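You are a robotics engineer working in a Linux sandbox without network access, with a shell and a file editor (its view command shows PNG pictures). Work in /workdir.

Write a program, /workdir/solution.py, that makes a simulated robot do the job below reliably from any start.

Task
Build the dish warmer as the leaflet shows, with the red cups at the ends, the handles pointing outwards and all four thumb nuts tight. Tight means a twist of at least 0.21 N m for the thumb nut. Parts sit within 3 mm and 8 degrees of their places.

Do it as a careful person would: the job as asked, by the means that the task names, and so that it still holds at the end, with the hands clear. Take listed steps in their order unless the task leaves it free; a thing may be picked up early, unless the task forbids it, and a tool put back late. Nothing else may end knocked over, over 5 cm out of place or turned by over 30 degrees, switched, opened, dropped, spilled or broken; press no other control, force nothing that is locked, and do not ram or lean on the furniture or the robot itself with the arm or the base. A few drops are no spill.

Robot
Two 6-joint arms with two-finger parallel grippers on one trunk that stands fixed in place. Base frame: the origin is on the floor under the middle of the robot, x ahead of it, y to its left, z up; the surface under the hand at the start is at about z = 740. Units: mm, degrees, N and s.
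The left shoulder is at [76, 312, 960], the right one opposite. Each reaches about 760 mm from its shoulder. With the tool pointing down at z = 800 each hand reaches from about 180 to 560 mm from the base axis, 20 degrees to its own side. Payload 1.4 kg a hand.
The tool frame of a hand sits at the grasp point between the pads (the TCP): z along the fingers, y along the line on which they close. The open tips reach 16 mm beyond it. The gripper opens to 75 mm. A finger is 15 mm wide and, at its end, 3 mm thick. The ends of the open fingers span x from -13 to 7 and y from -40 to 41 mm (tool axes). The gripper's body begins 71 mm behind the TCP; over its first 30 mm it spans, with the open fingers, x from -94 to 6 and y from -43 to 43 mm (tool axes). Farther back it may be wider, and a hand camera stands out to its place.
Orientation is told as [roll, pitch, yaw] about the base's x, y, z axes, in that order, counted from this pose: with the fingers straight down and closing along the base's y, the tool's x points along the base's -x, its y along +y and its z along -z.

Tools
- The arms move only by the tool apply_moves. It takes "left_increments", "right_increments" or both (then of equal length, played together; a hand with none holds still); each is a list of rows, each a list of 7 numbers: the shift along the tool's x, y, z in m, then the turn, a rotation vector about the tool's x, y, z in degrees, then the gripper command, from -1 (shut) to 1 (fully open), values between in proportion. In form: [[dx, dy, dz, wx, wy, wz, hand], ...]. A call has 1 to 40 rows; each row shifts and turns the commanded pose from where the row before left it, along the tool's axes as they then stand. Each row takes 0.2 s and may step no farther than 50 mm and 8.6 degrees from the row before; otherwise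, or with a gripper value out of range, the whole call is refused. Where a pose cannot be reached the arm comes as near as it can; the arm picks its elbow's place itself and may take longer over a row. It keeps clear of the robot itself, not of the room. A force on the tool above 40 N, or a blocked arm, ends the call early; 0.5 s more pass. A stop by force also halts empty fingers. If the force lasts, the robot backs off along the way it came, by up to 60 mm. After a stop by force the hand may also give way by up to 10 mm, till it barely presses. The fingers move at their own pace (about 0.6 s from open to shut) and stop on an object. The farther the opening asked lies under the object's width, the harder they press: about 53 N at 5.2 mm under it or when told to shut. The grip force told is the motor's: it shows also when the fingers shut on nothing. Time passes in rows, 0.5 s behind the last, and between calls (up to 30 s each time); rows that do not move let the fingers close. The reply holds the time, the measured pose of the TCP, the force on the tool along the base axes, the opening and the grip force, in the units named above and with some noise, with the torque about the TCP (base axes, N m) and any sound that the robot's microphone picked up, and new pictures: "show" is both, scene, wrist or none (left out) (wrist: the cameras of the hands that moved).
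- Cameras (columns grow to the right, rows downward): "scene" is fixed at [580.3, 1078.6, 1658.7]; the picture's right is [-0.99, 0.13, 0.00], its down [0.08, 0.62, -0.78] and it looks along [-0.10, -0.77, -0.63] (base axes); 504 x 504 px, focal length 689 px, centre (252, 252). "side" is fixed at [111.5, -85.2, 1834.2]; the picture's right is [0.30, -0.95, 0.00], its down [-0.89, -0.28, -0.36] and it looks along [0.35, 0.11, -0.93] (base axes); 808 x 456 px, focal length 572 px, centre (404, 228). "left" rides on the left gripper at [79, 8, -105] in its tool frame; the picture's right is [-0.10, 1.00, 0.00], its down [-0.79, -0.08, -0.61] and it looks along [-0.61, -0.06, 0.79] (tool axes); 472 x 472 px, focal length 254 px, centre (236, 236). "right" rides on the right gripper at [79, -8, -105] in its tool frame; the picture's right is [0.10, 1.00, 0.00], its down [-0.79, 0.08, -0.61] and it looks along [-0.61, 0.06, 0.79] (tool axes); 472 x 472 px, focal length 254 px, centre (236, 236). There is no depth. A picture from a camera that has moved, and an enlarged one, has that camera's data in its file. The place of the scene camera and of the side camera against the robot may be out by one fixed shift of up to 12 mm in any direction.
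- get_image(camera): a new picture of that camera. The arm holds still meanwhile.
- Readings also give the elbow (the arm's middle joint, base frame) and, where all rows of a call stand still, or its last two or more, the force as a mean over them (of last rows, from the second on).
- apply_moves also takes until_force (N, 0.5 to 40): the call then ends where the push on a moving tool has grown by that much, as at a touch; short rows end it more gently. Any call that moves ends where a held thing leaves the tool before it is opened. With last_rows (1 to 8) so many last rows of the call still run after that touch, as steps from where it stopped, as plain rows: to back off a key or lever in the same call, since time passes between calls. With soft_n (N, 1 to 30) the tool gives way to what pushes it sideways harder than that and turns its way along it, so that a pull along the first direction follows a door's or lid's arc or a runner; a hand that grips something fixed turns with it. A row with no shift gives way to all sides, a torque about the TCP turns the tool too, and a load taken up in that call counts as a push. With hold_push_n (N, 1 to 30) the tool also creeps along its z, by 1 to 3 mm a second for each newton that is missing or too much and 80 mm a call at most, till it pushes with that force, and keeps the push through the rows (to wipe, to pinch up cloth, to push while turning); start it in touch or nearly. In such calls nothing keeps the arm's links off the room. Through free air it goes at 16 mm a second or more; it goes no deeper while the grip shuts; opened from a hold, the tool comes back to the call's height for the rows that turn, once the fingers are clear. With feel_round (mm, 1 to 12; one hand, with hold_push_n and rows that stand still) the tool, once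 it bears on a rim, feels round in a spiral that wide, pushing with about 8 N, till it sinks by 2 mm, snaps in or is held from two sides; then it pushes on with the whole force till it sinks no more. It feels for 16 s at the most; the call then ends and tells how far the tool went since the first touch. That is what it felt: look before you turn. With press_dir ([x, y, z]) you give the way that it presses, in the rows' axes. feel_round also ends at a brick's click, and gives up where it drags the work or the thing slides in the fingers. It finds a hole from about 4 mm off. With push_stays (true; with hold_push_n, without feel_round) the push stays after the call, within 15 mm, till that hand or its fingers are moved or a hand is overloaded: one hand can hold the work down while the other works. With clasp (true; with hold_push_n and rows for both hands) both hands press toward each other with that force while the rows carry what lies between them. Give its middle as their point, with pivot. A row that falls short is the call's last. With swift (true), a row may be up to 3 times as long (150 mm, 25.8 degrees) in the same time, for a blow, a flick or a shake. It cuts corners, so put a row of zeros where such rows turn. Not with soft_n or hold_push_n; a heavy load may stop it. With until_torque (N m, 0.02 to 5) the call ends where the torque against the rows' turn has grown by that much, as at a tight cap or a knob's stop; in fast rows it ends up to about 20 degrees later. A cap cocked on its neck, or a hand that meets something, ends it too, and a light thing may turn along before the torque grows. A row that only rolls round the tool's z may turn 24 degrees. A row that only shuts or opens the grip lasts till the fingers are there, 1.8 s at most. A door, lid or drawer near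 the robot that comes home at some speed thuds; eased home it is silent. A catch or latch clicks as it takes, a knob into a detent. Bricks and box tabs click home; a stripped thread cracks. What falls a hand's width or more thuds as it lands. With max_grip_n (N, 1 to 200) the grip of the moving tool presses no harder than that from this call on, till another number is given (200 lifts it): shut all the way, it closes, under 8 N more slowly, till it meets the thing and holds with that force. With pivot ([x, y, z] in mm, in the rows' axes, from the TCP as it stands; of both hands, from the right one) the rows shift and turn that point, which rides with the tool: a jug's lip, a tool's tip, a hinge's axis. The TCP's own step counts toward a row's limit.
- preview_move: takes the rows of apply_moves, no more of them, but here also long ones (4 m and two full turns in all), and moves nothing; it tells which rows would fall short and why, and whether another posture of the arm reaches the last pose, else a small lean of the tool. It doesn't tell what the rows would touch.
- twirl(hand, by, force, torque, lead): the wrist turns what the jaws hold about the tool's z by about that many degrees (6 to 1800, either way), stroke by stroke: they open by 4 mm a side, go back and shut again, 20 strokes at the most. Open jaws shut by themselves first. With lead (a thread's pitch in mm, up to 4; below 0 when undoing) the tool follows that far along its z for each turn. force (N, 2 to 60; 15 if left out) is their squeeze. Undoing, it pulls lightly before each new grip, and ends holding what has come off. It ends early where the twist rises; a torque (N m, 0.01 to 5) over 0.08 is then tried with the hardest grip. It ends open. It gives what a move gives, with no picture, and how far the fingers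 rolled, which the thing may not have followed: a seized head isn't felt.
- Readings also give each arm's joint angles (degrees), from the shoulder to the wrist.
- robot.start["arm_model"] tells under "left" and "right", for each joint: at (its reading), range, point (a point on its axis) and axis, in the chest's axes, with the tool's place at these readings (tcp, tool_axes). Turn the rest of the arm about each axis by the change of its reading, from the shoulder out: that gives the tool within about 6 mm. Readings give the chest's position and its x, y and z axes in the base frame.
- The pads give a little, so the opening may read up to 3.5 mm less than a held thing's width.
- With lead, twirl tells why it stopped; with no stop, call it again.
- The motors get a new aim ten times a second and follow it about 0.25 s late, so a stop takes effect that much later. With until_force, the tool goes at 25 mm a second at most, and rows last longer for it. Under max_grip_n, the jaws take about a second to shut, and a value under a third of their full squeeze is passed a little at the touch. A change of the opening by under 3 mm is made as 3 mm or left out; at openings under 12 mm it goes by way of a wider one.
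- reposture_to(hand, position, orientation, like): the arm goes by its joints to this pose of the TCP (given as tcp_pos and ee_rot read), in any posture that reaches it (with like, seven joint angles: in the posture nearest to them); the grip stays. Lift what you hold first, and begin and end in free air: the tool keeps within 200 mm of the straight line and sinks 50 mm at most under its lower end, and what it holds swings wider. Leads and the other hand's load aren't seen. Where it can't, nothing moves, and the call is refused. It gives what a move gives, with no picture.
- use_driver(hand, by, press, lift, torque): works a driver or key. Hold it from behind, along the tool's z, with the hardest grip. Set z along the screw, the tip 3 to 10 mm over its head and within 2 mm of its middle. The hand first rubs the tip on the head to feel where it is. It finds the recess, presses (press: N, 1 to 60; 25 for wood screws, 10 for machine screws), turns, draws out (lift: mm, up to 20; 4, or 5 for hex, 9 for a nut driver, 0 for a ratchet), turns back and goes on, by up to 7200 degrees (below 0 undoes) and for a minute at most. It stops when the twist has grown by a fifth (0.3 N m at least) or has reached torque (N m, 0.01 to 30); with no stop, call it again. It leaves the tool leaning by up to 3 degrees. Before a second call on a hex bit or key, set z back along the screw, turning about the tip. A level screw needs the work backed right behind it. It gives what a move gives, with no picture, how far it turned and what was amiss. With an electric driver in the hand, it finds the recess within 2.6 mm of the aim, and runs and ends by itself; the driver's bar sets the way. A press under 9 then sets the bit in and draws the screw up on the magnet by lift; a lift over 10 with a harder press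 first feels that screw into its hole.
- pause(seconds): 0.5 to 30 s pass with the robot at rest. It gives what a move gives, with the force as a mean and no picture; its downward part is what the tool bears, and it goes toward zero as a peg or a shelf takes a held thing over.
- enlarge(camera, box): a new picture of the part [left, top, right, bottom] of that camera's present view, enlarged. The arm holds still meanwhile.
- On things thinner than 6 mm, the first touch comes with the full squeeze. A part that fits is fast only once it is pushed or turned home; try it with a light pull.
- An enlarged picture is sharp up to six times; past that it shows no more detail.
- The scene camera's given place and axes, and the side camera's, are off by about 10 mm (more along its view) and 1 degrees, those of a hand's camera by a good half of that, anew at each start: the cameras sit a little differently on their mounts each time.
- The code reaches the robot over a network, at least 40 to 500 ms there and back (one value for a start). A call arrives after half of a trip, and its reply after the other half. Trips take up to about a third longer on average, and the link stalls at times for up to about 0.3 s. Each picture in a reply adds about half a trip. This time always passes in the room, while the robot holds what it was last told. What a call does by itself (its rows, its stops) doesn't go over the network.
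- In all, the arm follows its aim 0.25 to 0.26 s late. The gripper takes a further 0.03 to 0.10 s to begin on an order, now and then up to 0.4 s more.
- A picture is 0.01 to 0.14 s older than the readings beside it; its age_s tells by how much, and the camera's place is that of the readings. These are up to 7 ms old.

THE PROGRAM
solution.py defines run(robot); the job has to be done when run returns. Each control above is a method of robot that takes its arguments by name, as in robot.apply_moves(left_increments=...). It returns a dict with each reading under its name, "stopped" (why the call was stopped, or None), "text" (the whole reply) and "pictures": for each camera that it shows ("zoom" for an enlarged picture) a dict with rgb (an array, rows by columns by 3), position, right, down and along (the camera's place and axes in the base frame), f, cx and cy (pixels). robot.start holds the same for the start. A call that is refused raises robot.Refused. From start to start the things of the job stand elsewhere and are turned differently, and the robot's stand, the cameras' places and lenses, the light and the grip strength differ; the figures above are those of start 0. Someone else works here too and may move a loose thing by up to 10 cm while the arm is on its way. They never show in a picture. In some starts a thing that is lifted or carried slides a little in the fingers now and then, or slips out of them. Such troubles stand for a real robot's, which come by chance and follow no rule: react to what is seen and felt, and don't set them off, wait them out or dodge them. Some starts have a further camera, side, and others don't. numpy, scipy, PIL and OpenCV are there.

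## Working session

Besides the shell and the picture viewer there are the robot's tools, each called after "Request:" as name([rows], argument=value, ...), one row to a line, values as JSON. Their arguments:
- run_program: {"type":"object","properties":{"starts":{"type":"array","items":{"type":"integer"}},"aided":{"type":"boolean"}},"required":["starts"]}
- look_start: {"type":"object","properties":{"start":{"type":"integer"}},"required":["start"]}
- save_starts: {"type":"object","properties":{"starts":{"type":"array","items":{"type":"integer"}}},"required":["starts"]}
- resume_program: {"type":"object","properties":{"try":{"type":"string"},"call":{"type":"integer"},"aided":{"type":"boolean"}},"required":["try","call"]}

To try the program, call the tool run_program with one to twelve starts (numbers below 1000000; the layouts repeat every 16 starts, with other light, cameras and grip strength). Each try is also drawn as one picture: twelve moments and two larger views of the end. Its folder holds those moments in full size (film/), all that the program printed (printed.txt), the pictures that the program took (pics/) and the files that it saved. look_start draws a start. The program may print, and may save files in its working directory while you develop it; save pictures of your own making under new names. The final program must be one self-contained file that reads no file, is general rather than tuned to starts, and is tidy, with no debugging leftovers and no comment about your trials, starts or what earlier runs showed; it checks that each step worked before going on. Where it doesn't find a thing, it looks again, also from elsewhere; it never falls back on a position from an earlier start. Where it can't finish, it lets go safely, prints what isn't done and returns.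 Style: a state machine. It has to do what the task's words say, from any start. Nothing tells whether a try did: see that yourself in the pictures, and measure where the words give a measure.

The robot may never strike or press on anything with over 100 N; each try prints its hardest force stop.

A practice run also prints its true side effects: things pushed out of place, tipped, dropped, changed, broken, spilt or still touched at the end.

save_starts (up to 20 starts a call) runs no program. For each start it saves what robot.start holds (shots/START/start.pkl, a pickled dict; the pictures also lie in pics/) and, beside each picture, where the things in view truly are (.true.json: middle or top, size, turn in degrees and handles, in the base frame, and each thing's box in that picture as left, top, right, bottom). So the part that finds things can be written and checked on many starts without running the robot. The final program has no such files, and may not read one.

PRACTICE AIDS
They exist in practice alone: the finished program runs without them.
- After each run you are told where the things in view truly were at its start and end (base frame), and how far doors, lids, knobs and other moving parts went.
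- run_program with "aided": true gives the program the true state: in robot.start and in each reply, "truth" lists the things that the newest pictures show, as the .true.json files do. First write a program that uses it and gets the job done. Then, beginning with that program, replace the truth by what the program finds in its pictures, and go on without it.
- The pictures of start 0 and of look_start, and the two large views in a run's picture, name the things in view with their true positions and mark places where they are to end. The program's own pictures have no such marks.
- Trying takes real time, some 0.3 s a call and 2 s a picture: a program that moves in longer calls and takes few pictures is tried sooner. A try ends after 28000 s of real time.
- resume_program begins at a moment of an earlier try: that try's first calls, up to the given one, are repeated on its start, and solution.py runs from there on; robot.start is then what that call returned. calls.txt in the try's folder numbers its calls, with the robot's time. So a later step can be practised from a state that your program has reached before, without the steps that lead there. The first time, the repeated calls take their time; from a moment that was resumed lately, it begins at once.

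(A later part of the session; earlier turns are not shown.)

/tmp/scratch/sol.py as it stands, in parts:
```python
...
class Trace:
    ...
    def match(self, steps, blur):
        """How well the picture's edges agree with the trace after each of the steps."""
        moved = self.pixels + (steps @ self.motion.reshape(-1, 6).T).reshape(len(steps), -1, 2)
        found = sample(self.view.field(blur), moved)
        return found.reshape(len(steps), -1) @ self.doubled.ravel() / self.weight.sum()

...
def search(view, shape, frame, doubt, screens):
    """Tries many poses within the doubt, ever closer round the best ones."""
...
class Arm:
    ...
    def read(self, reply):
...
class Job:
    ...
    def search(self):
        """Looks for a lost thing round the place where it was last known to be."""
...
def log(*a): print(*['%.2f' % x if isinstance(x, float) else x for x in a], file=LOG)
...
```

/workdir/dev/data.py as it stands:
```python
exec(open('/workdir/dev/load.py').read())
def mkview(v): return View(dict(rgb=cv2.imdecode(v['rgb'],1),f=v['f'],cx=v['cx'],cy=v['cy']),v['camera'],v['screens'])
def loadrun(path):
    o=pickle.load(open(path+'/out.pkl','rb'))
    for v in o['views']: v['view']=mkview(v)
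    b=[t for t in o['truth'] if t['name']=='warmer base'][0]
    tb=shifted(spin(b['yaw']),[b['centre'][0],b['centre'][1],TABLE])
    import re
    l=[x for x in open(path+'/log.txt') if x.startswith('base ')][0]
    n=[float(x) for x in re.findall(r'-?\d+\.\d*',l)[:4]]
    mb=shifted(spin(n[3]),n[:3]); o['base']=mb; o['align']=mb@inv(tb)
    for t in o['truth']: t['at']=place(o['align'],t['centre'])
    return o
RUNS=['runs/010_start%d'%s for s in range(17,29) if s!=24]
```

```bash
cd /workdir; cat dev/show.py; sed -n 700,722p runs/038_start80/log.txt | cut -c1-200;  echo; sed -n 1160,1182p runs/038_start88/log.txt | cut -c1-200; echo;  sed -n 1435,1475p runs/038_start88/log.txt | cut -c1-200; echo;  sed -n 1530,1552p runs/038_start92/log.txt | cut -c1-200
```

```text
"""show.py RUN n n n [scale] : overlays of logged shots"""
exec(open('/workdir/dev/data.py').read())
import sys,glob
def shots(run):
    f=open(glob.glob('/workdir/runs/%s*/shots.pkl'%run)[0],'rb'); out=[]
    try:
        while True: out.append(pickle.load(f))
    except EOFError: return out
KINDS={k.name:k for k in [BASE]+PARTS}
if __name__=='__main__' and len(sys.argv)>2:
    S=shots(sys.argv[1]); ims=[]; ns=[int(a) for a in sys.argv[2:] if '.' not in a]; sc=[float(a) for a in sys.argv[2:] if '.' in a] or [1.]
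    for n in ns:
        s=S[n]; V=mkview(s); ims.append(overlay(V,[(KINDS[s['kind']].shape,s['frame'])] if s['kind'] else [],screens=s['more']))
    montage(ims,min(len(ims),3 if sc[0]>.8 else 4),labels=ns,scale=sc[0])
    in hand [-15.91   0.13  31.55] [-0.71  0.    0.71]
    track base sup 0.77 seen 0.02 [-2.06 -3.99 -2.23  0.31 -0.13 -0.26] #193
    track base sup 0.88 seen 0.05 [ 0.27 -0.26  0.38 -0.14 -0.07  0.21] #194
    offset [ 1.88  0.96 91.3 ] tilt 178.16
    stuck [ 1.98  0.91 90.81] trim [-5.    1.43  0.  ]
    left 30 touch miss [-0.85 -3.97 17.76 -2.17 -0.02  0.33] lead [-0.37  3.12 -1.42  1.13  2.47  1.54] F [-9.6, 7.2, 2.9] w 17.60
    track pillar sup 0.92 seen 0.58 [ 0.04 -0.02  0.03 -0.03 -0.08  0.  ] #195
    in hand [-15.91   0.11  31.55] [-0.71  0.    0.71]
    track base sup 0.73 seen 0.03 [-0.11 -0.43  2.37 -0.5   0.08 -0.02] #196
    track base sup 0.90 seen 0.05 [-0.45 -0.48  0.3  -0.13  0.04 -0.03] #197
    offset [ 1.28  0.35 90.57] tilt 177.83
    stuck [ 1.28  0.35 90.57] trim [-5.    0.79  0.  ]
    left 46 touch miss [-0.08 -5.15 19.71 -2.7  -0.25  0.32] lead [-0.37  3.24 -1.35  1.5   2.7   1.58] F [-6.7, 5.8, 3.4] w 17.60
    track pillar sup 0.92 seen 0.58 [ 0.03 -0.02  0.03 -0.03 -0.06  0.  ] #198
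    in hand [-15.9    0.09  31.54] [-0.71  0.    0.71]
    track base sup 0.71 seen 0.03 [-0.22 -0.63  2.   -0.49  0.    0.04] #199
    track base sup 0.90 seen 0.04 [-0.52 -0.85  0.02 -0.08  0.08  0.06] #200
SETBACK the base is not where it was
== RECOVER call 402 t 778.10 cpu 73.17
    left 6 touch miss [-4.63 -1.67 -4.94  0.15  0.31 -0.15] lead [-0.75  1.67 -3.07  2.29  0.07  1.33] F [-9.0, 4.0, -2.5] w 17.60
== CHOOSE call 405 t 783.40 cpu 73.18
== SEARCH call 405 t 783.40 cpu 73.19
    left 10 free miss [-1.52  0.48 -1.34  0.35  0.29 -0.01] lead [-0.41 -0.39  0.6  -1.1   0.6  -0.76] F [2.4, -1.1, 1.5] w 17.60

    in hand [21.33 32.38  3.37] [-0.49 -0.01 -0.87]
== FIT call 926 t 1899.90 cpu 279.69
    right 27 free miss [-1.22  0.62  0.78 -0.03 -0.02  0.19] lead [ 0.1   1.29 -0.96  0.52 -0.88 -0.74] F [-7.9, -11.6, -2.5] w 8.60
    track handle sup 0.82 seen 0.90 [ 0.11 -0.    0.   -0.13  0.24  0.42] #491
    in hand [21.34 32.34  3.35] [-0.49 -0.01 -0.87]
    track base sup 0.82 seen 0.07 [-0.25  5.13  2.23  0.33 -0.34  0.05] #492
    offset [ 2.39 -0.56 46.94] tilt 0.99
    lowest 2
    right 3 free miss [ 0.33 -4.35 -6.31 -0.89  0.29 -0.14] lead [ 0.44 -2.16 -0.2  -0.67  0.61  1.01] F [9.4, 11.9, -1.1] w 8.60
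    track handle sup 0.78 seen 0.90 [ 0.12 -0.06 -0.02 -0.21 -0.03  0.08] #493
    in hand [21.37 32.28  3.36] [-0.49 -0.01 -0.87]
    track base sup 0.74 seen 0.05 [-6.41 -0.18  1.09 -0.24  0.61 -0.08] #494
    offset [ 4.79  5.42 24.27] tilt 1.01
    right 2 free miss [ 1.34 -3.12 -4.62 -0.65  0.14 -0.2 ] lead [ 0.46 -2.3   0.38 -0.8  -1.12  0.94] F [8.1, 11.5, 0.4] w 8.60
    track handle sup 0.80 seen 0.90 [ 0.03 -0.13  0.13 -0.04  0.07  0.06] #495
    in hand [21.38 32.27  3.29] [-0.49 -0.01 -0.87]
    track base sup 0.63 seen 0.04 [ 1.82  1.94  0.16  0.14  0.01 -0.36] #496
    track base sup 0.65 seen 0.04 [ 1.58  2.33  0.01 -0.01  0.06 -0.3 ] #497
SETBACK the base is not where it was
== RECOVER call 933 t 1912.60 cpu 280.26
    right 6 touch miss [-2.01  2.08 -0.98  0.17 -0.21  0.25] lead [-0.57  1.72 -2.26  1.69 -0.96 -0.85] F [-7.4, -9.3, -2.4] w 8.60
== CHOOSE call 936 t 1918.80 cpu 280.28
== SEARCH call 936 t 1918.80 cpu 280.28

    track base sup 0.84 seen 0.12 [ 0.44  0.09 -0.07 -0.03  0.1   0.11] #583
    offset [-0.11  6.8  13.  ] tilt 1.61
    stuck [-0.11  6.8  13.  ] trim [ 2.97 -5.    0.  ]
    right 31 touch miss [13.03  2.75 12.85  1.66 -1.14 -0.65] lead [ 0.9   1.67  0.58  0.52 -0.85 -0.31] F [-5.7, -9.6, 1.7] w 26.80
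    track thumb nut sup 0.86 seen 0.83 [-0.11 -0.26  0.15 -0.03  0.13  0.  ] #584
    in hand [-0.58  0.05 12.89] [-0.38  0.01 -0.92]
    track base sup 0.82 seen 0.13 [-0.25  0.15 -0.42 -0.01 -0.09  0.08] #585
    offset [ 0.29  8.89 13.24] tilt 2.02
    stuck [ 0.29  8.89 13.24] trim [ 3.05 -5.    0.  ]
    right 31 touch miss [15.91  4.98 10.69  1.64 -1.74 -0.95] lead [ 0.85  1.03  1.12  0.9  -1.48 -0.42] F [-4.8, -8.3, 0.8] w 26.80
    track thumb nut sup 0.84 seen 0.79 [-0.01 -0.13  0.12 -0.12 -0.1  -0.01] #586
    in hand [-0.59  0.02 12.86] [-0.38  0.01 -0.92]
    track base sup 0.83 seen 0.12 [-0.21  0.02  0.18  0.09 -0.18 -0.16] #587
    offset [-2.24 11.67  8.47] tilt 2.28
    right 4 free miss [ 8.05  2.63  2.84  0.47 -0.4  -0.54] lead [ 0.59 -2.88  1.2   0.09 -0.07  0.09] F [-0.9, -1.3, -3.6] w 36.80
== CHECK call 1177 t 2426.60 cpu 306.03
    track base sup 0.69 seen 0.02 [ 0.07 -0.16 -0.   -0.03  0.06 -0.24] #588
    track base sup 0.77 seen 0.03 [ 1.09 -0.7   0.89 -0.06 -0.   -0.34] #589
SETBACK the base is not where it was
== RECOVER call 1179 t 2426.60 cpu 306.26
== CHOOSE call 1181 t 2430.10 cpu 306.27
== SEARCH call 1181 t 2430.10 cpu 306.27
    right 13 free miss [-0.54  0.83  0.11 -0.14  0.32  0.05] lead [-0.38 -0.78  1.1  -1.19 -0.79 -0.94] F [0.4, 3.1, 2.7] w 0.00
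  searched base []
    right 30 free miss [ 0.74 -1.07 -1.04 -0.24 -0.59  0.38] lead [-0.19  1.12 -0.82  0.83 -1.28  1.19] F [-9.6, 0.3, 0.4] w 0.00
  searched base [(np.float64(0.64), array([349.,  -7., 741.]), 0)]
== CHOOSE call 1185 t 2443.60 cpu 308.99
== TIGHTEN call 1185 t 2443.60 cpu 309.00
    right 10 free miss [ 0.77 -0.22  1.94 -0.26 -0.23 -0.29] lead [-0.3  -0.88  1.09 -0.93  0.76 -1.15] F [5.4, -0.6, 2.8] w 0.00
    left 11 free miss [-1.4  -1.31 -1.68 -0.18  0.45 -0.2 ] lead [ 0.09  0.53  0.61 -0.68 -0.51 -0.86] F [2.0, 0.8, 3.3] w 46.00
    track thumb nut sup 0.80 seen 0.98 [15.64  3.35 -9.81 -0.65  0.05 -0.03] #592
    left 6 free miss [-1.12 -0.75 -1.09  0.33 -0.13 -0.15] lead [-0.67  0.93  0.47 -0.56  0.52 -0.52] F [-0.3, -1.5, 3.0] w 46.00
    left 1 free miss [-1.44 -1.16 -0.46  0.04  0.16 -0.18] lead [-0.55  0.87 -1.16  0.65 -0.84  0.93] F [-4.6, 0.3, -1.0] w 46.00
    track thumb nut sup 0.77 seen 1.00 [ 1.41  1.82 -1.47  0.51 -0.18 -0.05] #593
    left 1 touch miss [-1.02 -3.08 -0.67  0.15  0.16 -0.27] lead [-0.91  0.58 -0.83 -0.9  -0.06  1.2 ] F [-6.0, -0.5, 0.8] w 46.00
    left 1 touch miss [-0.44 -2.18 -0.22  0.   -0.07 -0.38] lead [-0.67 -1.27  0.79  0.06 -0.03  0.85] F [3.5, -2.8, -1.5] w 46.00
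    nut height 0.25 in tool [-1.11 -0.2  13.55]
SETBACK the fingers have missed the thumb nut
== RECOVER call 1196 t 2469.90 cpu 309.28
    left 7 touch miss [ 0.67 -0.21  0.53 -0.17 -0.21 -0.12] lead [-0.17 -0.91 -1.1   0.89  0.07  0.62] F [-0.3, -0.5, -3.5] w 41.60
== CHOOSE call 1201 t 2477.90 cpu 309.30

    wrench moved 1.3 twist 0.49 w 26.20 50.50
    right 3 free miss [ 0.67 -0.01  0.6   0.19 -0.25 -0.01] lead [ 0.06 -1.28 -1.25  0.98 -0.    0.05] F [-0.1, -1.1, -3.0] w 46.20
== CHOOSE call 1217 t 2270.80 cpu 139.02
  plan thumb nut right 0.12 direct [ 426. -280.  752.] lean 17/37 put [302. 176. 858.]
== PICK call 1217 t 2270.80 cpu 139.33
    right 21 free miss [ 0.17  1.   -0.07  0.06  0.01  0.24] lead [-0.37  0.96 -1.01 -0.81 -0.78  0.89] F [-4.2, 1.0, 0.3] w 42.10
    track thumb nut sup 0.79 seen 1.00 [-3.18 -1.   -0.16  0.47  1.54  0.54] #470
    right 5 free miss [ 0.34  1.03  0.67  0.06 -0.08  0.14] lead [ 0.1   1.19  0.75 -0.82 -0.81 -0.01] F [0.5, 0.8, 3.0] w 42.10
    right 2 touch miss [ 0.53 -0.93 -0.24  0.06 -0.08 -0.16] lead [-0.06  1.05  0.74 -0.66  0.07  0.  ] F [0.1, 0.8, 2.7] w 42.10
    gripped [26.7] 27.60
    right 6 free miss [ 0.37  1.62 -0.28 -0.1   0.04  0.08] lead [-0.55 -1.56 -1.01  0.72 -1.01 -1.  ] F [0.8, 1.6, -3.3] w 26.70
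    track thumb nut sup 0.79 seen 0.87 [-2.29 -1.08  1.26 -0.77  0.63 -0.93] #471
    in hand [-0.57 -0.1  12.76] [ 0.6 -0.  -0.8]
== FIT call 1224 t 2285.60 cpu 139.49
    right 20 free miss [ 0.42 -1.74 -3.38 -0.69 -0.45  0.06] lead [ 0.24  1.19 -1.3   0.63 -1.64  1.01] F [-8.5, -7.7, -1.0] w 26.70
    track thumb nut sup 0.89 seen 0.86 [ 0.02  0.04 -0.22 -0.32 -0.56 -0.02] #472
    in hand [-0.57 -0.1  12.81] [ 0.6 -0.  -0.8]
    track base sup 0.63 seen 0.04 [-3.34 -1.95 -0.01 -0.04  0.02  0.44] #473
    track base sup 0.63 seen 0.03 [-3.   -1.59 -0.25 -0.04  0.01  0.52] #474
SETBACK the base is not where it was
== RECOVER call 1227 t 2291.50 cpu 139.81
    right 6 touch miss [-1.35  0.81 -3.26 -0.31  0.04  0.28] lead [-0.45 -2.39 -0.94  0.64 -1.04 -0.68] F [-1.1, 1.3, -3.7] w 26.70
== CHOOSE call 1230 t 2297.40 cpu 139.82
```

```bash
cd /workdir; python3 dev/show.py 038_start80 199 200 0.8; cp /tmp/v.png /tmp/a.png; python3 dev/show.py 038_start88 496 497 588 589 0.8; cp /tmp/v.png /tmp/b.png;  python3 dev/show.py 038_start92 473 474 0.8; cp /tmp/v.png /tmp/c.png; python3 dev/show.py 038_start81 172 173 0.8; python3 -c "
import cv2,numpy as np
a,b,c,d=[cv2.imread('/tmp/%s.png'%n) for n in 'abcv']
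print(a.shape,b.shape,c.shape,d.shape)
cv2.imwrite('/tmp/v.png',np.vstack([np.hstack([a,d]),b,np.hstack([c,c*0])]))"
```

```text
(378, 755, 3) (378, 1510, 3) (378, 755, 3) (378, 755, 3)
```

View /tmp/v.png

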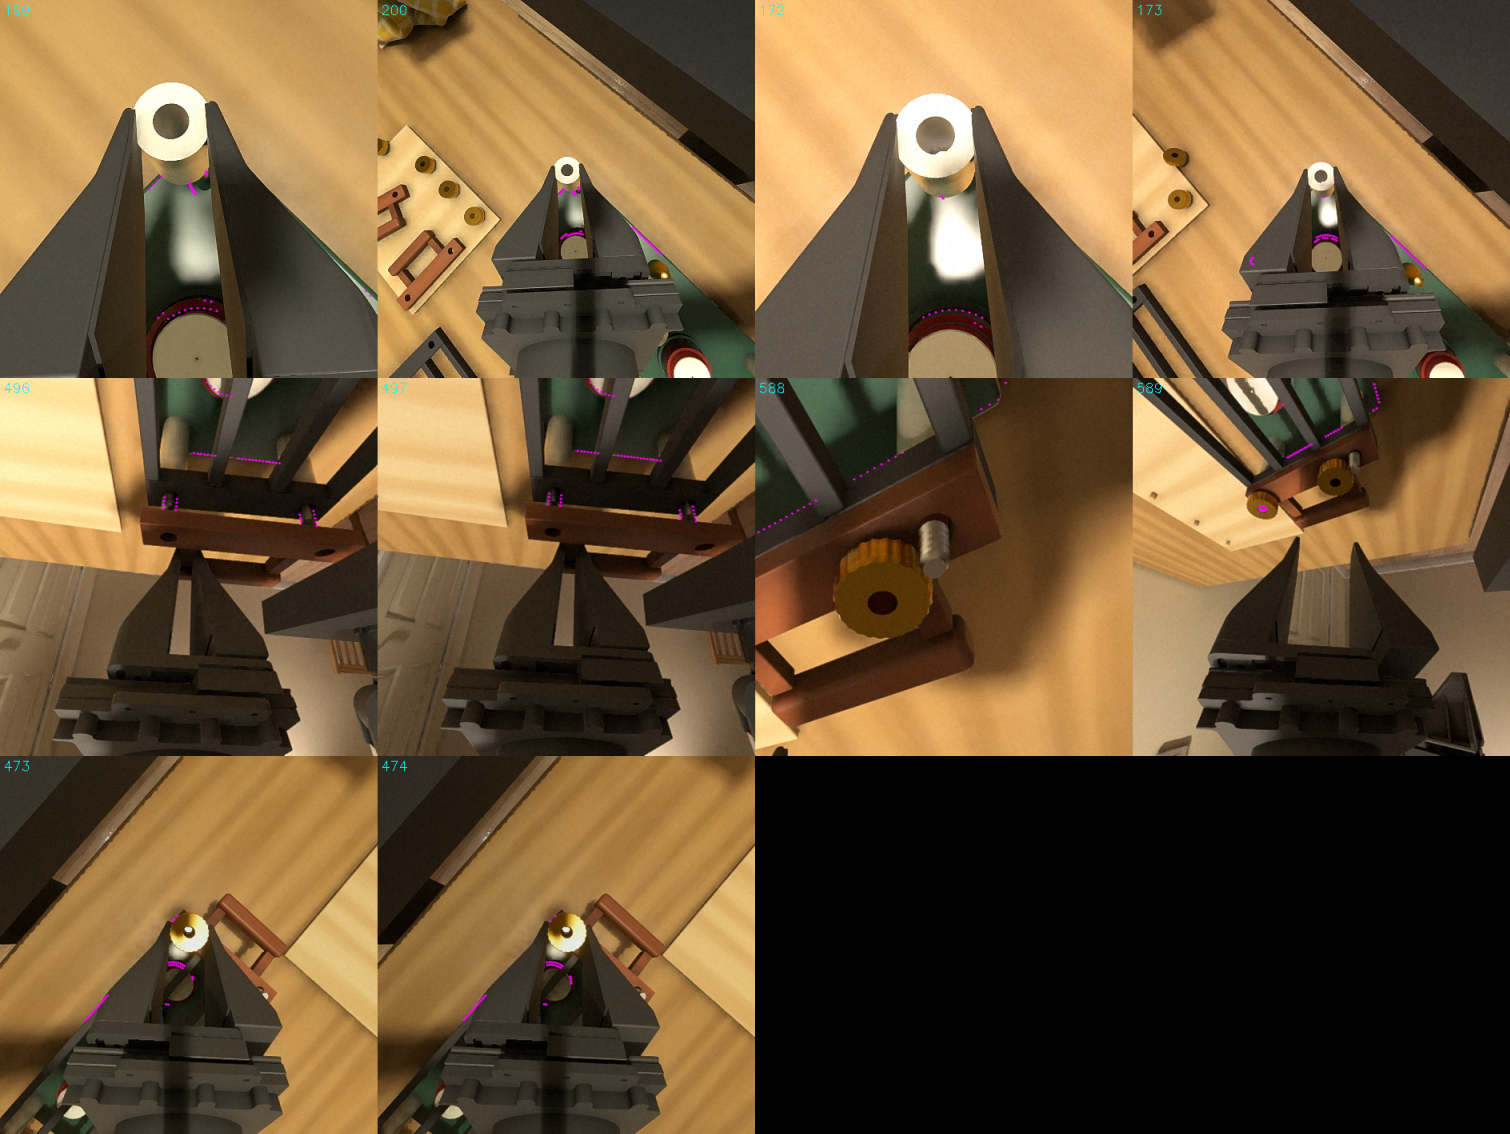

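```bash
cd /workdir; cat > dev/fits.py <<'E'
import sys,re,glob
for run in sys.argv[1:]:
  for d in sorted(glob.glob('/workdir/runs/%s*'%run)):
    L=open(d+'/log.txt').read().split('\n'); print('=====',d[14:]); plan=''
    i=0
    while i<len(L):
        if L[i].startswith('  plan'): plan=L[i]
        if L[i].startswith('== LIFT_GRID'): plan='  plan grid'
        if L[i].startswith('== FIT'):
            j=i+1
            while not L[j].startswith('=='): j+=1
            seg=L[i:j]; k=j+1
            while k<len(L) and not L[k].startswith('=='): k+=1
            seen=[float(m.group(1)) for l in seg for m in [re.search(r'track base sup \S+ seen (\S+)',l)] if m]
            st=[l for l in seg if 'stuck' in l]
            sb=[l[:45] for l in L[i:k] if 'SETBACK' in l]
            m=re.match(r'  plan (.*?) (left|right) (\S+) direct .*lean (\S+) put (.*)',plan)
            dn=[l.strip() for l in seg if l.startswith('    down')]
            print(i+1,m.groups() if m else plan,'seen %.2f'%(min(seen) if seen else -1),'stuck',len(st),*dn,*sb)
            i=j
        else: i+=1
E
python3 dev/fits.py 038 | grep -vE "cup|light" | cut -c1-200
```

```text
===== 038_start80
461 ('snuffer', 'right', '0.06', '0/0', '[308.   1. 776.]') seen 0.05 stuck 1 down [-0.62  0.29  2.4 ]
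506 ('pillar', 'left', '0.05', '30/30', '[392. 144. 799.]') seen 0.12 stuck 1 down [ 0.04 -0.97  3.1 ]
560 ('pillar', 'left', '0.07', '30/30', '[305. 145. 799.]') seen 0.20 stuck 1 down [-0.71 -1.75  1.34]
614 ('pillar', 'left', '0.40', '45/45', '[ 400. -132.  798.]') seen 0.06 stuck 0 down [ 1.01 -0.98  6.74]
652 ('pillar', 'left', '0.28', '45/45', '[ 312. -137.  817.]') seen 0.02 stuck 6 SETBACK the base is not where it was
744 ('pillar', 'right', '0.13', '37/52', '[ 310. -150.  796.]') seen 0.11 stuck 0 down [-1.53 -0.21  4.9 ]
815   plan grid seen 0.14 stuck 0 down [ 0.93 -0.37  1.54] [-1.92 -0.93  0.45]
887 ('handle', 'right', '0.09', '15/15', '[ 351. -184.  845.]') seen 0.11 stuck 0 down [-1.49 -0.    7.69]
923 ('handle', 'right', '0.28', '30/30', '[345. 147. 842.]') seen 0.11 stuck 0 down [-1.27 -0.89  5.47]
964 ('thumb nut', 'right', '0.12', '30/30', '[393. 145. 858.]') seen 0.04 stuck 0
1119 ('thumb nut', 'right', '0.09', '22/22', '[305. 146. 859.]') seen 0.05 stuck 2 SETBACK the thumb nut does not sit right
1186 ('thumb nut', 'left', '0.06', '9/22', '[309. 153. 857.]') seen 0.14 stuck 0
1287 ('thumb nut', 'right', '0.04', '0/0', '[ 395. -142.  857.]') seen 0.11 stuck 2
1530 ('thumb nut', 'right', '0.04', '0/0', '[ 308. -144.  857.]') seen 0.15 stuck 0
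===== 038_start81
416 ('snuffer', 'right', '0.06', '0/0', '[295.   3. 776.]') seen 0.06 stuck 0 down [0.11 1.27 1.33]
453 ('pillar', 'left', '0.05', '30/30', '[373. 147. 799.]') seen 0.11 stuck 0 down [ 0.52 -0.62  1.4 ]
489 ('pillar', 'left', '0.11', '30/30', '[292. 156. 799.]') seen 0.36 stuck 1 down [ 0.31 -0.49  0.46]
533 ('pillar', 'left', '0.14', '38/37', '[ 385. -132.  799.]') seen 0.10 stuck 2 down [0.03 0.2  9.76]
592 ('pillar', 'left', '0.34', '45/45', '[ 308. -137.  815.]') seen 0.01 stuck 0 SETBACK the base is not where it was
638 ('pillar', 'right', '0.13', '45/45', '[ 309. -149.  798.]') seen 0.08 stuck 0 down [-0.68 -0.1   3.85]
709   plan grid seen 0.12 stuck 0 down [-0.07 -0.   19.43] [-1.73  1.66 17.51] SETBACK the grid does not sit right
===== 038_start87
468 ('snuffer', 'right', '0.07', '0/0', '[290.   3. 776.]') seen 0.10 stuck 0 down [0.53 0.65 2.95]
505 ('pillar', 'left', '0.01', '0/0', '[378. 147. 798.]') seen 0.22 stuck 2 down [0.87 0.82 2.24]
555 ('pillar', 'left', '0.05', '15/15', '[288. 148. 798.]') seen 0.15 stuck 1 down [ 0.91 -0.54 -0.79]
598 ('pillar', 'left', '0.11', '30/30', '[ 374. -134.  799.]') seen 0.11 stuck 2 down [ 1.27 -1.39  4.96]
658 ('pillar', 'left', '0.14', '38/38', '[ 289. -137.  799.]') seen 0.12 stuck 1 down [ 0.02 -1.52  3.15]
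748   plan grid seen 0.15 stuck 0 down [ 1.25  0.75 18.6 ] [-1.75  0.43 21.02]
820 ('handle', 'right', '0.16', '15/15', '[ 333. -185.  845.]') seen 0.11 stuck 0 down [-0.82 -0.13  1.91]
875 ('handle', 'left', '0.30', '23/22', '[304. 173. 842.]') seen 0.14 stuck 0 down [ 0.63 -0.66  8.77]
932 ('thumb nut', 'right', '0.15', '22/22', '[376. 148. 859.]') seen 0.06 stuck 0
1037 ('thumb nut', 'right', '0.08', '22/22', '[289. 146. 859.]') seen 0.07 stuck 5
1177 ('thumb nut', 'right', '0.04', '0/0', '[ 380. -139.  857.]') seen 0.04 stuck 9 SETBACK the thumb nut does not go into its se
1304 ('thumb nut', 'right', '0.08', '0/0', '[ 380. -139.  857.]') seen 0.07 stuck 0
1404 ('thumb nut', 'right', '0.09', '22/23', '[ 290. -147.  859.]') seen 0.15 stuck 0
===== 038_start88
458 ('snuffer', 'right', '0.22', '30/30', '[301.  -6. 775.]') seen 0.37 stuck 0 SETBACK an arm has fallen short of its way
485 ('snuffer', 'right', '0.07', '0/0', '[305. -10. 776.]') seen 0.07 stuck 0 down [-0.44  0.47  0.47]
522 ('pillar', 'left', '0.07', '30/30', '[386. 135. 799.]') seen 0.13 stuck 1 down [-0.11 -0.26  1.89]
576 ('pillar', 'left', '0.09', '30/30', '[299. 135. 799.]') seen 0.21 stuck 0 down [-0.16 -0.26  2.24]
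612 ('pillar', 'left', '0.08', '30/30', '[ 393. -142.  799.]') seen 0.13 stuck 0 down [-0.06 -0.2   3.48]
656 ('pillar', 'left', '0.37', '45/45', '[ 313. -148.  815.]') seen 0.01 stuck 0 down [-0.96 -1.86  1.78]
720   plan grid seen 0.14 stuck 0 down [ 0.52  3.25 18.17] [-1.08  1.21 19.6 ] SETBACK the grid does not sit right
1072   plan grid seen 0.19 stuck 0 down [0.96 0.73 0.58] [-0.59 -0.1   1.24]
1124 ('handle', 'right', '0.10', '15/15', '[ 354. -194.  845.]') seen 0.12 stuck 0 down [-0.62  0.13  6.74]
1161 ('handle', 'right', '0.42', '30/30', '[380. 154. 842.]') seen 0.04 stuck 0 SETBACK the base is not where it was
1229 ('handle', 'right', '0.26', '30/30', '[343. 135. 842.]') seen 0.10 stuck 0 down [1.01 0.88 2.9 ]
1265 ('thumb nut', 'right', '0.11', '30/30', '[390. 136. 858.]') seen 0.04 stuck 0
1404 ('thumb nut', 'right', '0.08', '23/23', '[302. 136. 859.]') seen 0.10 stuck 3 SETBACK the base is not where it was
1486 ('thumb nut', 'left', '0.04', '1/0', '[302. 137. 857.]') seen 0.11 stuck 0
1588 ('thumb nut', 'right', '0.04', '0/0', '[ 396. -149.  857.]') seen 0.03 stuck 1 SETBACK the thumb nut does not sit right
1729 ('thumb nut', 'right', '0.08', '8/7', '[ 307. -156.  859.]') seen 0.08 stuck 1
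===== 038_start89
440 ('snuffer', 'right', '0.06', '0/0', '[294.  -5. 776.]') seen 0.06 stuck 0 down [-0.51  0.22  2.59]
478 ('pillar', 'left', '0.02', '15/15', '[382. 144. 798.]') seen 0.41 stuck 2 down [ 1.88 -0.86  2.67]
537 ('pillar', 'left', '0.05', '23/23', '[293. 139. 798.]') seen 0.19 stuck 0 down [ 0.35 -0.27  1.82]
575 ('pillar', 'left', '0.07', '30/30', '[ 374. -143.  799.]') seen 0.12 stuck 0 down [-0.33  0.04  6.15]
643 ('pillar', 'left', '0.29', '38/38', '[ 295. -145.  799.]') seen 0.09 stuck 1 down [ 0.07 -1.42  5.2 ]
721   plan grid seen 0.19 stuck 0 down [0.6  0.72 0.87] [-1.8   0.37 -0.78]
793 ('handle', 'right', '0.14', '15/15', '[ 332. -192.  845.]') seen 0.13 stuck 1 down [0.3  1.   2.32]
836 ('handle', 'right', '0.26', '30/30', '[334. 140. 842.]') seen 0.09 stuck 1 down [-0.35  0.18  6.65]
888 ('thumb nut', 'right', '0.11', '30/30', '[379. 138. 858.]') seen 0.02 stuck 0
1025 ('thumb nut', 'right', '0.08', '15/15', '[292. 144. 859.]') seen 0.06 stuck 5 SETBACK the thumb nut does not sit right
1120 ('thumb nut', 'left', '0.05', '0/0', '[295. 142. 857.]') seen 0.07 stuck 2
1225 ('thumb nut', 'right', '0.04', '0/0', '[ 377. -122.  857.]') seen 0.11 stuck 0
1437 ('thumb nut', 'right', '0.05', '0/0', '[ 291. -115.  857.]') seen 0.14 stuck 0
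===== 038_start92
527 ('snuffer', 'right', '0.12', '23/23', '[383.  38. 777.]') seen 0.06 stuck 0 down [-0.62  0.38  1.11]
574 ('pillar', 'left', '0.03', '23/23', '[ 300. -103.  798.]') seen 0.17 stuck 1 down [ 1.34 -0.44  3.18]
628 ('pillar', 'left', '0.07', '23/23', '[ 387. -107.  798.]') seen 0.09 stuck 1 down [ 0.35 -0.12  3.93]
682 ('pillar', 'left', '0.08', '22/22', '[296. 178. 798.]') seen 0.19 stuck 1 SETBACK stopped in row 9 (left hand): the for
736 ('pillar', 'left', '0.01', '8/7', '[298. 180. 798.]') seen 0.17 stuck 0 down [-0.17  0.01  1.06]
772 ('pillar', 'left', '0.08', '30/30', '[380. 183. 799.]') seen 0.10 stuck 0 down [0.12 0.63 1.02]
842   plan grid seen 0.17 stuck 0 down [-1.11 -1.48  2.84] [ 0.85 -0.62 -0.68]
914 ('handle', 'right', '0.50', '23/23', '[339. 185. 844.]') seen 0.11 stuck 0 down [0.68 1.62 3.08]
951 ('handle', 'right', '0.10', '15/15', '[ 344. -148.  845.]') seen 0.10 stuck 0 down [ 0.05 -0.42  8.61] SETBACK the handle does not sit right
1152 ('thumb nut', 'right', '0.04', '0/0', '[ 298. -107.  857.]') seen 0.09 stuck 0
1350 ('thumb nut', 'right', '0.04', '0/0', '[ 386. -106.  857.]') seen 0.11 stuck 2
1543 ('thumb nut', 'right', '0.12', '17/37', '[302. 176. 858.]') seen 0.03 stuck 0 SETBACK the base is not where it was
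1602 ('thumb nut', 'right', '0.12', '30/30', '[296. 176. 858.]') seen 0.07 stuck 0
1745 ('thumb nut', 'right', '0.77', '14/53', '[392. 179. 855.]') seen 0.03 stuck 0
```

```bash
cd /workdir; f(){ sed -n $2,$3p runs/038_start$1/log.txt | grep -vE "track thumb|in hand" | sed 's/lead \[[^]]*\]//' | cut -c1-170; echo ------; }; f 80 1119 1166; f 87 1177 1290
```

```text
== FIT call 682 t 1282.60 cpu 85.98
    right 20 free miss [ 9.14 -2.16  2.46  0.42 -0.6  -0.45]  F [-6.8, -9.7, -2.7] w 26.90
    track base sup 0.83 seen 0.06 [-0.91  0.73 -1.02 -0.44  0.33  0.05] #292
    offset [ 4.42  9.39 43.1 ] tilt 0.97
    lowest 6
    right 4 free miss [ 8.91 -0.74  3.49  0.36 -0.51 -0.21]  F [0.3, 0.0, 2.4] w 26.90
    track base sup 0.83 seen 0.07 [-1.04  0.33  0.05  0.12  0.3   0.19] #294
    offset [ 0.86 10.   23.89] tilt 0.66
    right 2 free miss [ 9.05 -0.47  4.68  0.46 -0.48 -0.38]  F [5.1, 8.3, 0.7] w 26.90
    track base sup 0.82 seen 0.08 [0.04 0.83 1.14 0.16 0.1  0.12] #296
    offset [ 0.8   9.26 22.19] tilt 0.55
    right 2 free miss [ 9.19 -1.16  1.82  0.15 -0.46 -0.2 ]  F [4.0, 6.1, -0.9] w 26.90
    track base sup 0.83 seen 0.08 [ 0.61 -0.13  0.22  0.01  0.06  0.07] #298
    offset [ 1.12  8.9  20.33] tilt 0.49
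    right 11 touch miss [ 9.01 -0.06  7.27  0.43 -0.53 -0.56]  F [1.1, 0.1, 6.1] w 26.90
    track base sup 0.81 seen 0.05 [-0.13 -1.31 -0.87 -0.25  0.14  0.14] #300
    offset [-0.61  9.47 13.28] tilt 0.89
    stuck [-0.61  9.47 13.28] trim [0. 0. 0.]
    right 29 touch miss [14.48  0.   11.72  1.41 -1.17 -0.57]  F [-6.1, -8.2, 1.7] w 26.90
    track base sup 0.84 seen 0.07 [ 0.34 -0.23 -0.15  0.01  0.1   0.08] #302
    offset [-0.07  9.58 13.59] tilt 1.87
    stuck [-0.07  9.58 13.59] trim [ 0.43 -5.    0.  ]
    right 30 touch miss [15.18  1.52  9.05  1.55 -1.49 -0.69]  F [-5.6, -8.5, 0.7] w 26.90
    track base sup 0.80 seen 0.07 [-0.61  0.39 -0.    0.07  0.03  0.23] #304
    offset [-1.29 11.78  8.85] tilt 2.09
    right 4 free miss [ 9.42 -1.21  0.82  0.55 -0.48 -0.77]  F [-1.3, -0.3, -4.8] w 36.70
== CHECK call 699 t 1318.90 cpu 86.72
    track base sup 0.74 seen 0.01 [ 0.12  0.46  0.13  0.07 -0.02 -0.11] #305
    track base sup 0.90 seen 0.06 [ 2.68 -0.48  0.88  0.13 -0.39 -0.5 ] #306
  checked thumb nut True [13.91 -0.27  3.72 -6.87 30.46  0.  ]
SETBACK the thumb nut does not sit right
== RECOVER call 701 t 1318.90 cpu 87.06
== CHOOSE call 703 t 1321.70 cpu 87.07
------
== FIT call 736 t 1330.50 cpu 62.39
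    right 17 free miss [ -5.55  -0.45 -10.07  -0.39   1.31   1.04]  F [1.3, 0.2, 1.9] w 26.30
    track base sup 0.71 seen 0.14 [-3.11 -1.36 -0.88  0.33 -0.24  0.01] #313
    offset [-1.27 -2.05 32.06] tilt 0.90
    lowest 6
    right 2 free miss [-1.77 -2.66 -6.73 -0.67  0.34  0.73]  F [-0.2, 0.6, 3.5] w 26.30
    track base sup 0.63 seen 0.04 [ 1.43  2.22  0.62  0.18 -0.17  0.15] #315
    offset [ 3.93 -3.74 13.21] tilt 0.48
    right 1 free miss [-4.75 -1.39 -6.14 -0.46  0.89  0.17]  F [-5.8, -2.7, -0.3] w 26.30
    track base sup 0.61 seen 0.04 [-1.14  1.05 -0.02  0.16  0.15 -0.11] #317
    offset [ 1.71 -3.96 13.18] tilt 0.98
    right 1 free miss [-3.14 -1.78 -4.26 -0.35  0.69  0.11]  F [-0.4, -0.8, -3.8] w 26.30
    track base sup 0.64 seen 0.04 [0.67 1.68 0.11 0.15 0.04 0.07] #319
    offset [ 2.98 -4.29 14.52] tilt 0.70
    right 8 touch miss [-3.76 -2.43  7.5  -0.2   0.57  0.01]  F [3.9, -0.5, 13.8] w 26.30
    track base sup 0.66 seen 0.04 [-0.29  1.44  0.02  0.15  0.07 -0.01] #321
    offset [ 3.24 -3.74 12.48] tilt 0.59
    stuck [ 3.24 -3.74 12.48] trim [0. 0. 0.]
    right 27 touch miss [-5.   -2.76 10.54 -0.23  0.64  0.9 ]  F [-6.4, -5.3, 9.1] w 26.30
    track base sup 0.66 seen 0.04 [ 0.39  0.43 -0.75  0.19  0.11 -0.07] #323
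    offset [ 0.65 -2.7  12.51] tilt 0.70
    stuck [ 0.65 -2.7  12.51] trim [-2.27  2.62  0.  ]
    right 30 touch miss [-6.35 -2.77 12.68 -0.05  0.51  0.91]  F [-7.1, -4.6, 9.8] w 26.30
    track base sup 0.64 seen 0.04 [-0.04  0.67  0.32  0.04 -0.04 -0.04] #325
    offset [ 0.24 -2.06 12.37] tilt 0.47
    stuck [ 0.24 -2.06 12.37] trim [-2.73  4.51  0.  ]
    right 31 touch miss [-6.48 -3.02 14.64 -0.35  0.48  1.1 ]  F [-7.3, -4.7, 11.0] w 26.30
    track base sup 0.65 seen 0.04 [-0.09 -0.05  0.19 -0.03 -0.02 -0.05] #327
    offset [ 0.01 -1.52 12.28] tilt 0.60
    stuck [ 0.01 -1.52 12.28] trim [-2.89  5.    0.  ]
    right 44 touch miss [-6.01 -1.02 11.18  0.29  0.49  0.9 ]  F [-7.1, -3.8, 8.7] w 26.30
    track base sup 0.66 seen 0.04 [-0.05  0.56  0.2   0.04 -0.04 -0.01] #329
    offset [-1.78 -1.17 12.82] tilt 0.59
    stuck [-1.78 -1.17 12.82] trim [-2.9  5.   0. ]
    right 28 touch miss [-5.23 -0.82 16.5   0.2   0.31  1.01]  F [-6.8, -3.6, 11.4] w 26.30
    track base sup 0.65 seen 0.04 [ 0.39 -0.55  0.02 -0.06 -0.07 -0.05] #331
    offset [-1.32 -0.57 12.  ] tilt 0.29
    stuck [-1.32 -0.57 12.  ] trim [-1.65  5.    0.  ]
    right 47 touch miss [-5.08  0.7  18.24  0.43  0.4   0.99]  F [-6.7, -5.0, 12.3] w 26.30
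    track base sup 0.64 seen 0.04 [-0.07 -0.85 -0.34 -0.06 -0.01 -0.02] #333
    offset [-2.23  0.03 11.91] tilt 0.53
    stuck [-2.23  0.03 11.91] trim [-0.72  5.    0.  ]
    right 44 touch miss [-4.05  1.47 12.81  0.45  0.1   1.01]  F [-7.4, -2.6, 9.1] w 26.30
    track base sup 0.64 seen 0.04 [ 1.03 -0.81 -0.3  -0.01 -0.08 -0.08] #335
    offset [-1.32  0.23 12.26] tilt 0.42
    stuck [-1.32  0.23 12.26] trim [0.83 4.98 0.  ]
    right 46 touch miss [-4.26  3.21 18.41  1.03  0.15  1.09]  F [-7.2, -2.6, 11.1] w 26.30
    track base sup 0.66 seen 0.05 [-0.26 -0.2   0.09 -0.03  0.01 -0.05] #337
    offset [-2.1   0.83 12.05] tilt 0.99
    stuck [-2.1   0.83 12.05] trim [1.76 4.82 0.  ]
SETBACK the thumb nut does not go into its seat
== RECOVER call 766 t 1417.50 cpu 65.66
    right 6 touch miss [-1.31 -0.09 -5.87 -0.03  0.57  0.39]  F [0.1, -0.4, -3.8] w 26.30
== CHOOSE call 769 t 1421.80 cpu 65.67
== SET_DOWN call 769 t 1421.80 cpu 65.69
    right 14 free miss [-2.06  0.34 -2.08 -0.13  0.32 -0.19]  F [-6.1, -0.1, 0.6] w 26.30
    right 7 touch miss [0.36 1.31 1.38 0.17 0.06 0.3 ]  F [0.9, 1.9, 4.7] w 26.30
    right 4 free miss [ 1.    0.4   0.55 -0.   -0.14  0.  ]  F [-1.1, 0.6, -3.7] w 36.40
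== CHOOSE call 775 t 1432.30 cpu 65.91
  plan thumb nut right 0.08 direct [ 405. -239.  747.] lean 0/0 put [ 380. -139.  857.]
== PICK call 775 t 1432.30 cpu 66.16
    right 11 free miss [-2.11  1.21 -4.39  0.1   0.52  0.23]  F [-6.2, -0.6, -1.0] w 41.00
    right 4 free miss [ 0.12  0.46  0.22 -0.1   0.06  0.03]  F [0.6, -0.6, 3.7] w 41.00
    right 2 touch miss [0.42 0.88 0.37 0.1  0.02 0.04]  F [1.1, 1.6, 2.8] w 41.00
    gripped [0.0] 27.60
SETBACK the fingers have missed the thumb nut
== RECOVER call 780 t 1440.90 cpu 66.27
    right 7 touch miss [-0.43  0.34  0.61 -0.02 -0.1   0.  ]  F [-0.5, 0.0, -3.2] w 7.90
== CHOOSE call 785 t 1446.70 cpu 66.29
== SEARCH call 785 t 1446.70 cpu 66.29
    right 15 free miss [ 1.72 -0.88  0.94 -0.35 -0.02 -0.05]  F [4.5, -1.5, 0.9] w 0.00
  in seat 0.40 True [0. 0. 8. 0. 0. 0.]
  searched thumb nut [(np.float64(0.71), array([ 350., -250.,  749.]), 2)]
    right 10 free miss [-0.51  0.89 -0.08  0.56  0.29  0.16]  F [2.2, 3.5, 1.3] w 0.00
  in seat 0.28 True [0. 0. 8. 0. 0. 0.]
  searched thumb nut [(np.float64(0.65), array([ 359., -120.,  768.]), 38)]
== CHOOSE call 789 t 1454.80 cpu 67.23
  plan thumb nut left inf direct [ 359. -120.  768.] lean 38/0 put [ 380. -139.  862.]
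SETBACK the thumb nut cannot be reached
== RECOVER call 789 t 1454.80 cpu 69.23
== CHOOSE call 791 t 1458.70 cpu 69.23
== SEARCH call 791 t 1458.70 cpu 69.24
    right 10 free miss [-0.71  0.36 -0.83  0.06 -0.01  0.05]  F [-7.9, -6.6, -1.5] w 0.00
  in seat 0.28 True [0. 0. 8. 0. 0. 0.]
  searched thumb nut []
    right 9 free miss [ 0.16 -1.28  0.69 -0.57 -0.06 -0.21]  F [5.2, -1.0, 2.4] w 0.00
------
```

```bash
cd /workdir; f(){ sed -n $2,$3p runs/038_start$1/log.txt | grep -vE "track |in hand" | cut -c1-250; echo ------; }; f 80 1085 1120; f 87 1140 1178; grep -E "^(67[0-9]|68[0-3]) " runs/038_start80/text.txt | cut -c1-300
```

```text
    nut height 0.02 in tool [-1.97  0.12 14.94]
    left 1 touch miss [ 0.68  0.75  2.55 -0.11  0.09  1.51] lead [-0.08  1.37 -0.05 -1.29  1.01  2.16] F [-7.3, 1.5, 2.8] w 26.50
    wrench moved 1.7 twist 0.40 w 26.50 53.30
    left 1 touch miss [ 0.02 -0.54  2.57  0.02 -0.06  1.41] lead [-0.15  1.5  -1.11 -1.16  0.83  2.36] F [-7.3, 2.1, 1.1] w 26.50
    wrench moved 1.9 twist 0.28 w 26.50 52.70
    left 1 touch miss [ 0.09  0.38  2.56 -0.08 -0.12  1.11] lead [-0.19  1.56 -1.22 -1.02  0.04  1.86] F [-8.4, 3.2, 2.3] w 26.50
    wrench moved 2.6 twist 0.24 w 26.50 52.90
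    left 1 touch miss [-0.29 -0.07  2.59 -0.15 -0.19  1.61] lead [-0.03  1.75 -1.51 -0.84  0.08  2.44] F [-6.3, 3.7, 0.6] w 26.10
    wrench moved 1.5 twist 0.25 w 26.10 52.60
    left 1 touch miss [ 0.    0.66  2.66 -0.03  0.15  1.5 ] lead [ 0.1   1.45 -1.03 -0.63  0.07  2.2 ] F [-8.6, 3.3, 1.1] w 26.10
    wrench moved 2.3 twist 0.39 w 26.10 52.80
    left 1 touch miss [-0.18  0.34  2.8  -0.03 -0.02  2.3 ] lead [ 0.01  1.73 -1.41 -1.11  0.02  3.09] F [-7.3, 2.6, 0.9] w 26.10
    wrench moved 2.2 twist 0.43 w 26.10 53.30
    left 1 touch miss [-0.17  0.48  2.66 -0.12 -0.08  2.3 ] lead [ 0.08  1.8  -1.55 -0.94  0.09  3.02] F [-7.0, 2.5, 1.8] w 26.10
    wrench moved 2.1 twist 0.48 w 26.10 53.00
    left 1 touch miss [-0.15  0.86  2.66  0.25  0.29  2.09] lead [ 0.04  1.42 -0.94 -0.9   0.72  2.85] F [-9.0, 2.9, 2.4] w 26.10
    wrench moved 2.2 twist 0.46 w 26.10 52.80
    left 1 touch miss [-0.12  0.39  2.87 -0.    0.24  3.  ] lead [ 0.08  1.63 -1.24 -1.42 -0.79  3.72] F [-5.7, 0.6, 2.4] w 26.10
    wrench moved 1.1 twist 0.57 w 26.10 53.00
    left 3 free miss [ 0.24 -0.2   0.1  -0.05 -0.29 -0.  ] lead [-0.04 -1.23 -1.37  1.07 -0.04  0.04] F [0.0, 0.2, -3.7] w 46.00
== CHOOSE call 672 t 1264.20 cpu 85.37
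  plan thumb nut right 0.09 direct [ 451. -344.  755.] lean 22/22 put [305. 146. 859.]
== PICK call 672 t 1264.20 cpu 85.77
    left 9 free miss [-2.28  3.    0.8   0.7   0.2   0.29] lead [ 0.15 -0.75  0.62  0.72  0.16  0.7 ] F [4.8, 0.9, 1.4] w 46.00
    right 7 free miss [ 8.29 -0.89  1.34  0.57 -0.49 -0.4 ] lead [ 0.43 -0.09  2.62 -1.07 -0.32 -1.21] F [-0.2, -0.8, 2.7] w 41.70
    right 5 free miss [ 7.78 -2.72  1.09  0.36 -0.54 -0.71] lead [ 0.63  0.22  2.41 -1.    1.19  0.35] F [0.5, -1.6, 3.1] w 41.70
    right 3 touch miss [ 8.81 -3.22  1.98  0.18 -0.75 -0.43] lead [ 0.62  0.33  2.52 -1.06  1.13 -0.93] F [0.8, -1.4, 3.6] w 41.70
    right 3 touch miss [ 7.17 -3.22 -0.85  0.23 -0.49 -0.45] lead [ 0.67 -2.74  2.25 -0.76  1.15 -0.11] F [6.9, -3.2, -3.7] w 41.70
    right 2 touch miss [ 6.27 -2.68  0.26  0.23 -0.48 -0.25] lead [ 0.63 -2.43  2.04 -0.16  1.19  0.04] F [5.6, -2.6, -2.6] w 41.70
    gripped [26.9] 27.60
    right 6 free miss [ 7.88 -0.95 -0.6   0.31 -0.49 -0.28] lead [-0.14 -2.71  0.47  0.89 -0.56 -1.11] F [0.0, 1.1, -3.9] w 26.90
== FIT call 682 t 1282.60 cpu 85.98
    right 20 free miss [ 9.14 -2.16  2.46  0.42 -0.6  -0.45] lead [ 1.17  1.25 -0.8   0.98  0.76  1.36] F [-6.8, -9.7, -2.7] w 26.90
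------
    left 21 touch miss [ 2.17  2.25  3.85  0.66 -0.75  0.61] lead [-0.22 -0.65  1.11 -1.45 -0.13  1.39] F [0.9, -2.5, 2.8] w 26.30
    stroked 113.84 0.08 26.30 False
    left 13 free miss [ 1.12 -1.03  1.78 -0.41  0.23 -0.18] lead [ 0.46 -1.19  1.28 -1.2  -0.4  -1.21] F [4.6, -1.4, 0.5] w 46.40
    nut height 1.80 in tool [-0.89  1.29 15.88]
    left 21 touch miss [ 2.14  2.25  3.66  0.49 -0.61  0.62] lead [-0.07 -0.64  1.09 -1.43  0.1   1.25] F [1.1, -2.8, 3.1] w 26.30
    stroked 113.92 0.10 26.30 False
    left 13 free miss [ 1.19 -0.6   0.4  -0.32  0.23 -0.49] lead [ 0.52 -1.41  1.16 -0.91 -0.48 -1.57] F [5.1, -1.4, -0.8] w 46.40
    nut height 0.83 in tool [-0.75  1.13 14.87]
    left 21 touch miss [ 1.15  1.96  2.99  0.18 -0.27  2.33] lead [-0.09 -0.86  1.24 -1.41  0.55  2.99] F [0.9, -4.9, 2.7] w 26.30
    stroked 112.20 0.39 26.30 True
    left 13 free miss [ 1.54 -1.3   0.75 -0.41  0.23 -0.28] lead [ 0.46 -1.44  1.27 -0.95 -0.4  -1.3 ] F [5.6, -2.4, 0.1] w 46.40
    nut height 0.11 in tool [-1.35  1.25 14.97]
    left 1 touch miss [ 0.41  0.94  3.19 -0.27  0.34  1.71] lead [ 0.14  1.34  0.97 -1.7   1.26  2.13] F [-3.7, 0.8, 6.5] w 26.30
    wrench moved 2.0 twist 0.38 w 26.30 52.90
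    left 1 touch miss [ 0.02  0.04  3.25 -0.04  0.44  1.41] lead [ 0.33  1.16  0.33 -1.97  1.1   2.11] F [-7.0, 2.3, 5.6] w 26.30
    wrench moved 2.1 twist 0.45 w 26.30 52.70
    left 1 touch miss [-0.09  0.41  3.08 -0.11  0.26  2.2 ] lead [ 0.1   1.48  0.82 -1.67  1.09  2.9 ] F [-3.6, 0.7, 7.0] w 26.30
    wrench moved 1.3 twist 0.45 w 26.30 52.70
    left 1 touch miss [ 0.01  0.08  3.13 -0.06  0.36  1.7 ] lead [ 0.08  1.27  0.17 -1.83  1.08  2.42] F [-6.8, 2.1, 5.4] w 26.30
    wrench moved 1.5 twist 0.50 w 26.30 52.50
    left 3 free miss [ 1.82  0.23  0.5  -0.15 -0.08 -0.2 ] lead [ 0.05 -1.16 -0.79  0.74  0.09  0.32] F [-0.4, -0.5, -3.6] w 46.10
== CHOOSE call 727 t 1315.20 cpu 61.79
  plan thumb nut right 0.04 direct [ 430. -536.  755.] lean 0/0 put [ 380. -139.  857.]
== PICK call 727 t 1315.20 cpu 61.99
    left 10 free miss [ 1.8   2.06  1.28  0.6   0.16 -0.21] lead [-0.43  0.43 -0.39  0.57  0.28  0.78] F [-4.1, -3.1, -3.5] w 46.10
    right 10 free miss [ 1.39 -0.73 -4.57 -0.05  0.44  0.73] lead [ 0.15  0.24 -0.59 -0.71 -1.12 -0.16] F [-8.4, 2.3, -1.0] w 41.40
    right 4 free miss [ 0.92 -1.96 -2.88 -0.21  0.19  0.64] lead [ 0.07  0.57  1.12 -0.62 -1.14  1.51] F [-0.6, -0.1, 1.9] w 41.40
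    right 2 touch miss [ 1.83 -2.56 -2.27 -0.37 -0.06  0.55] lead [ 0.08  0.65  1.14 -0.42 -1.17  1.43] F [0.3, 0.1, 2.5] w 41.40
    right 1 touch miss [ 1.86 -1.98 -2.36 -0.27  0.11  0.55] lead [ 0.25 -2.63  1.37  0.76 -1.16  1.36] F [6.2, -3.2, -2.5] w 41.40
    gripped [26.3] 27.60
    right 6 free miss [ 0.24 -0.56 -5.16  0.18  0.48  0.08] lead [ 0.03 -2.8  -0.66  0.73 -0.05  0.11] F [-0.3, 0.1, -3.9] w 26.30
== FIT call 736 t 1330.50 cpu 62.39
    right 17 free miss [ -5.55  -0.45 -10.07  -0.39   1.31   1.04] lead [ 0.    0.11 -0.44  1.42 -0.8   1.61] F [1.3, 0.2, 1.9] w 26.30
------
670 apply_moves ["left joints allow a turn about the tool's z of: [220.0, -20.0]"]
671 apply_moves ["left joints allow a turn about the tool's z of: [220.0, -20.0]"]
672 apply_moves ["left joints allow a turn about the tool's z of: [220.0, -20.0]"]
673 apply_moves ["left joints allow a turn about the tool's z of: [100.0, -140.0]"]
674 apply_moves ["right joints allow a turn about the tool's z of: [160.0, -80.0]"]
676 apply_moves ["right joints allow a turn about the tool's z of: [160.0, -80.0]"]
677 apply_moves ["right joints allow a turn about the tool's z of: [160.0, -80.0]"]
678 apply_moves ["right joints allow a turn about the tool's z of: [160.0, -80.0]"]
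679 apply_moves ["right joints allow a turn about the tool's z of: [160.0, -80.0]"]
680 apply_moves ["right joints allow a turn about the tool's z of: [160.0, -80.0]"]
681 apply_moves ["right joints allow a turn about the tool's z of: [160.0, -80.0]"]
683 apply_moves ["right joints allow a turn about the tool's z of: [120.0, -110.0]"]
```

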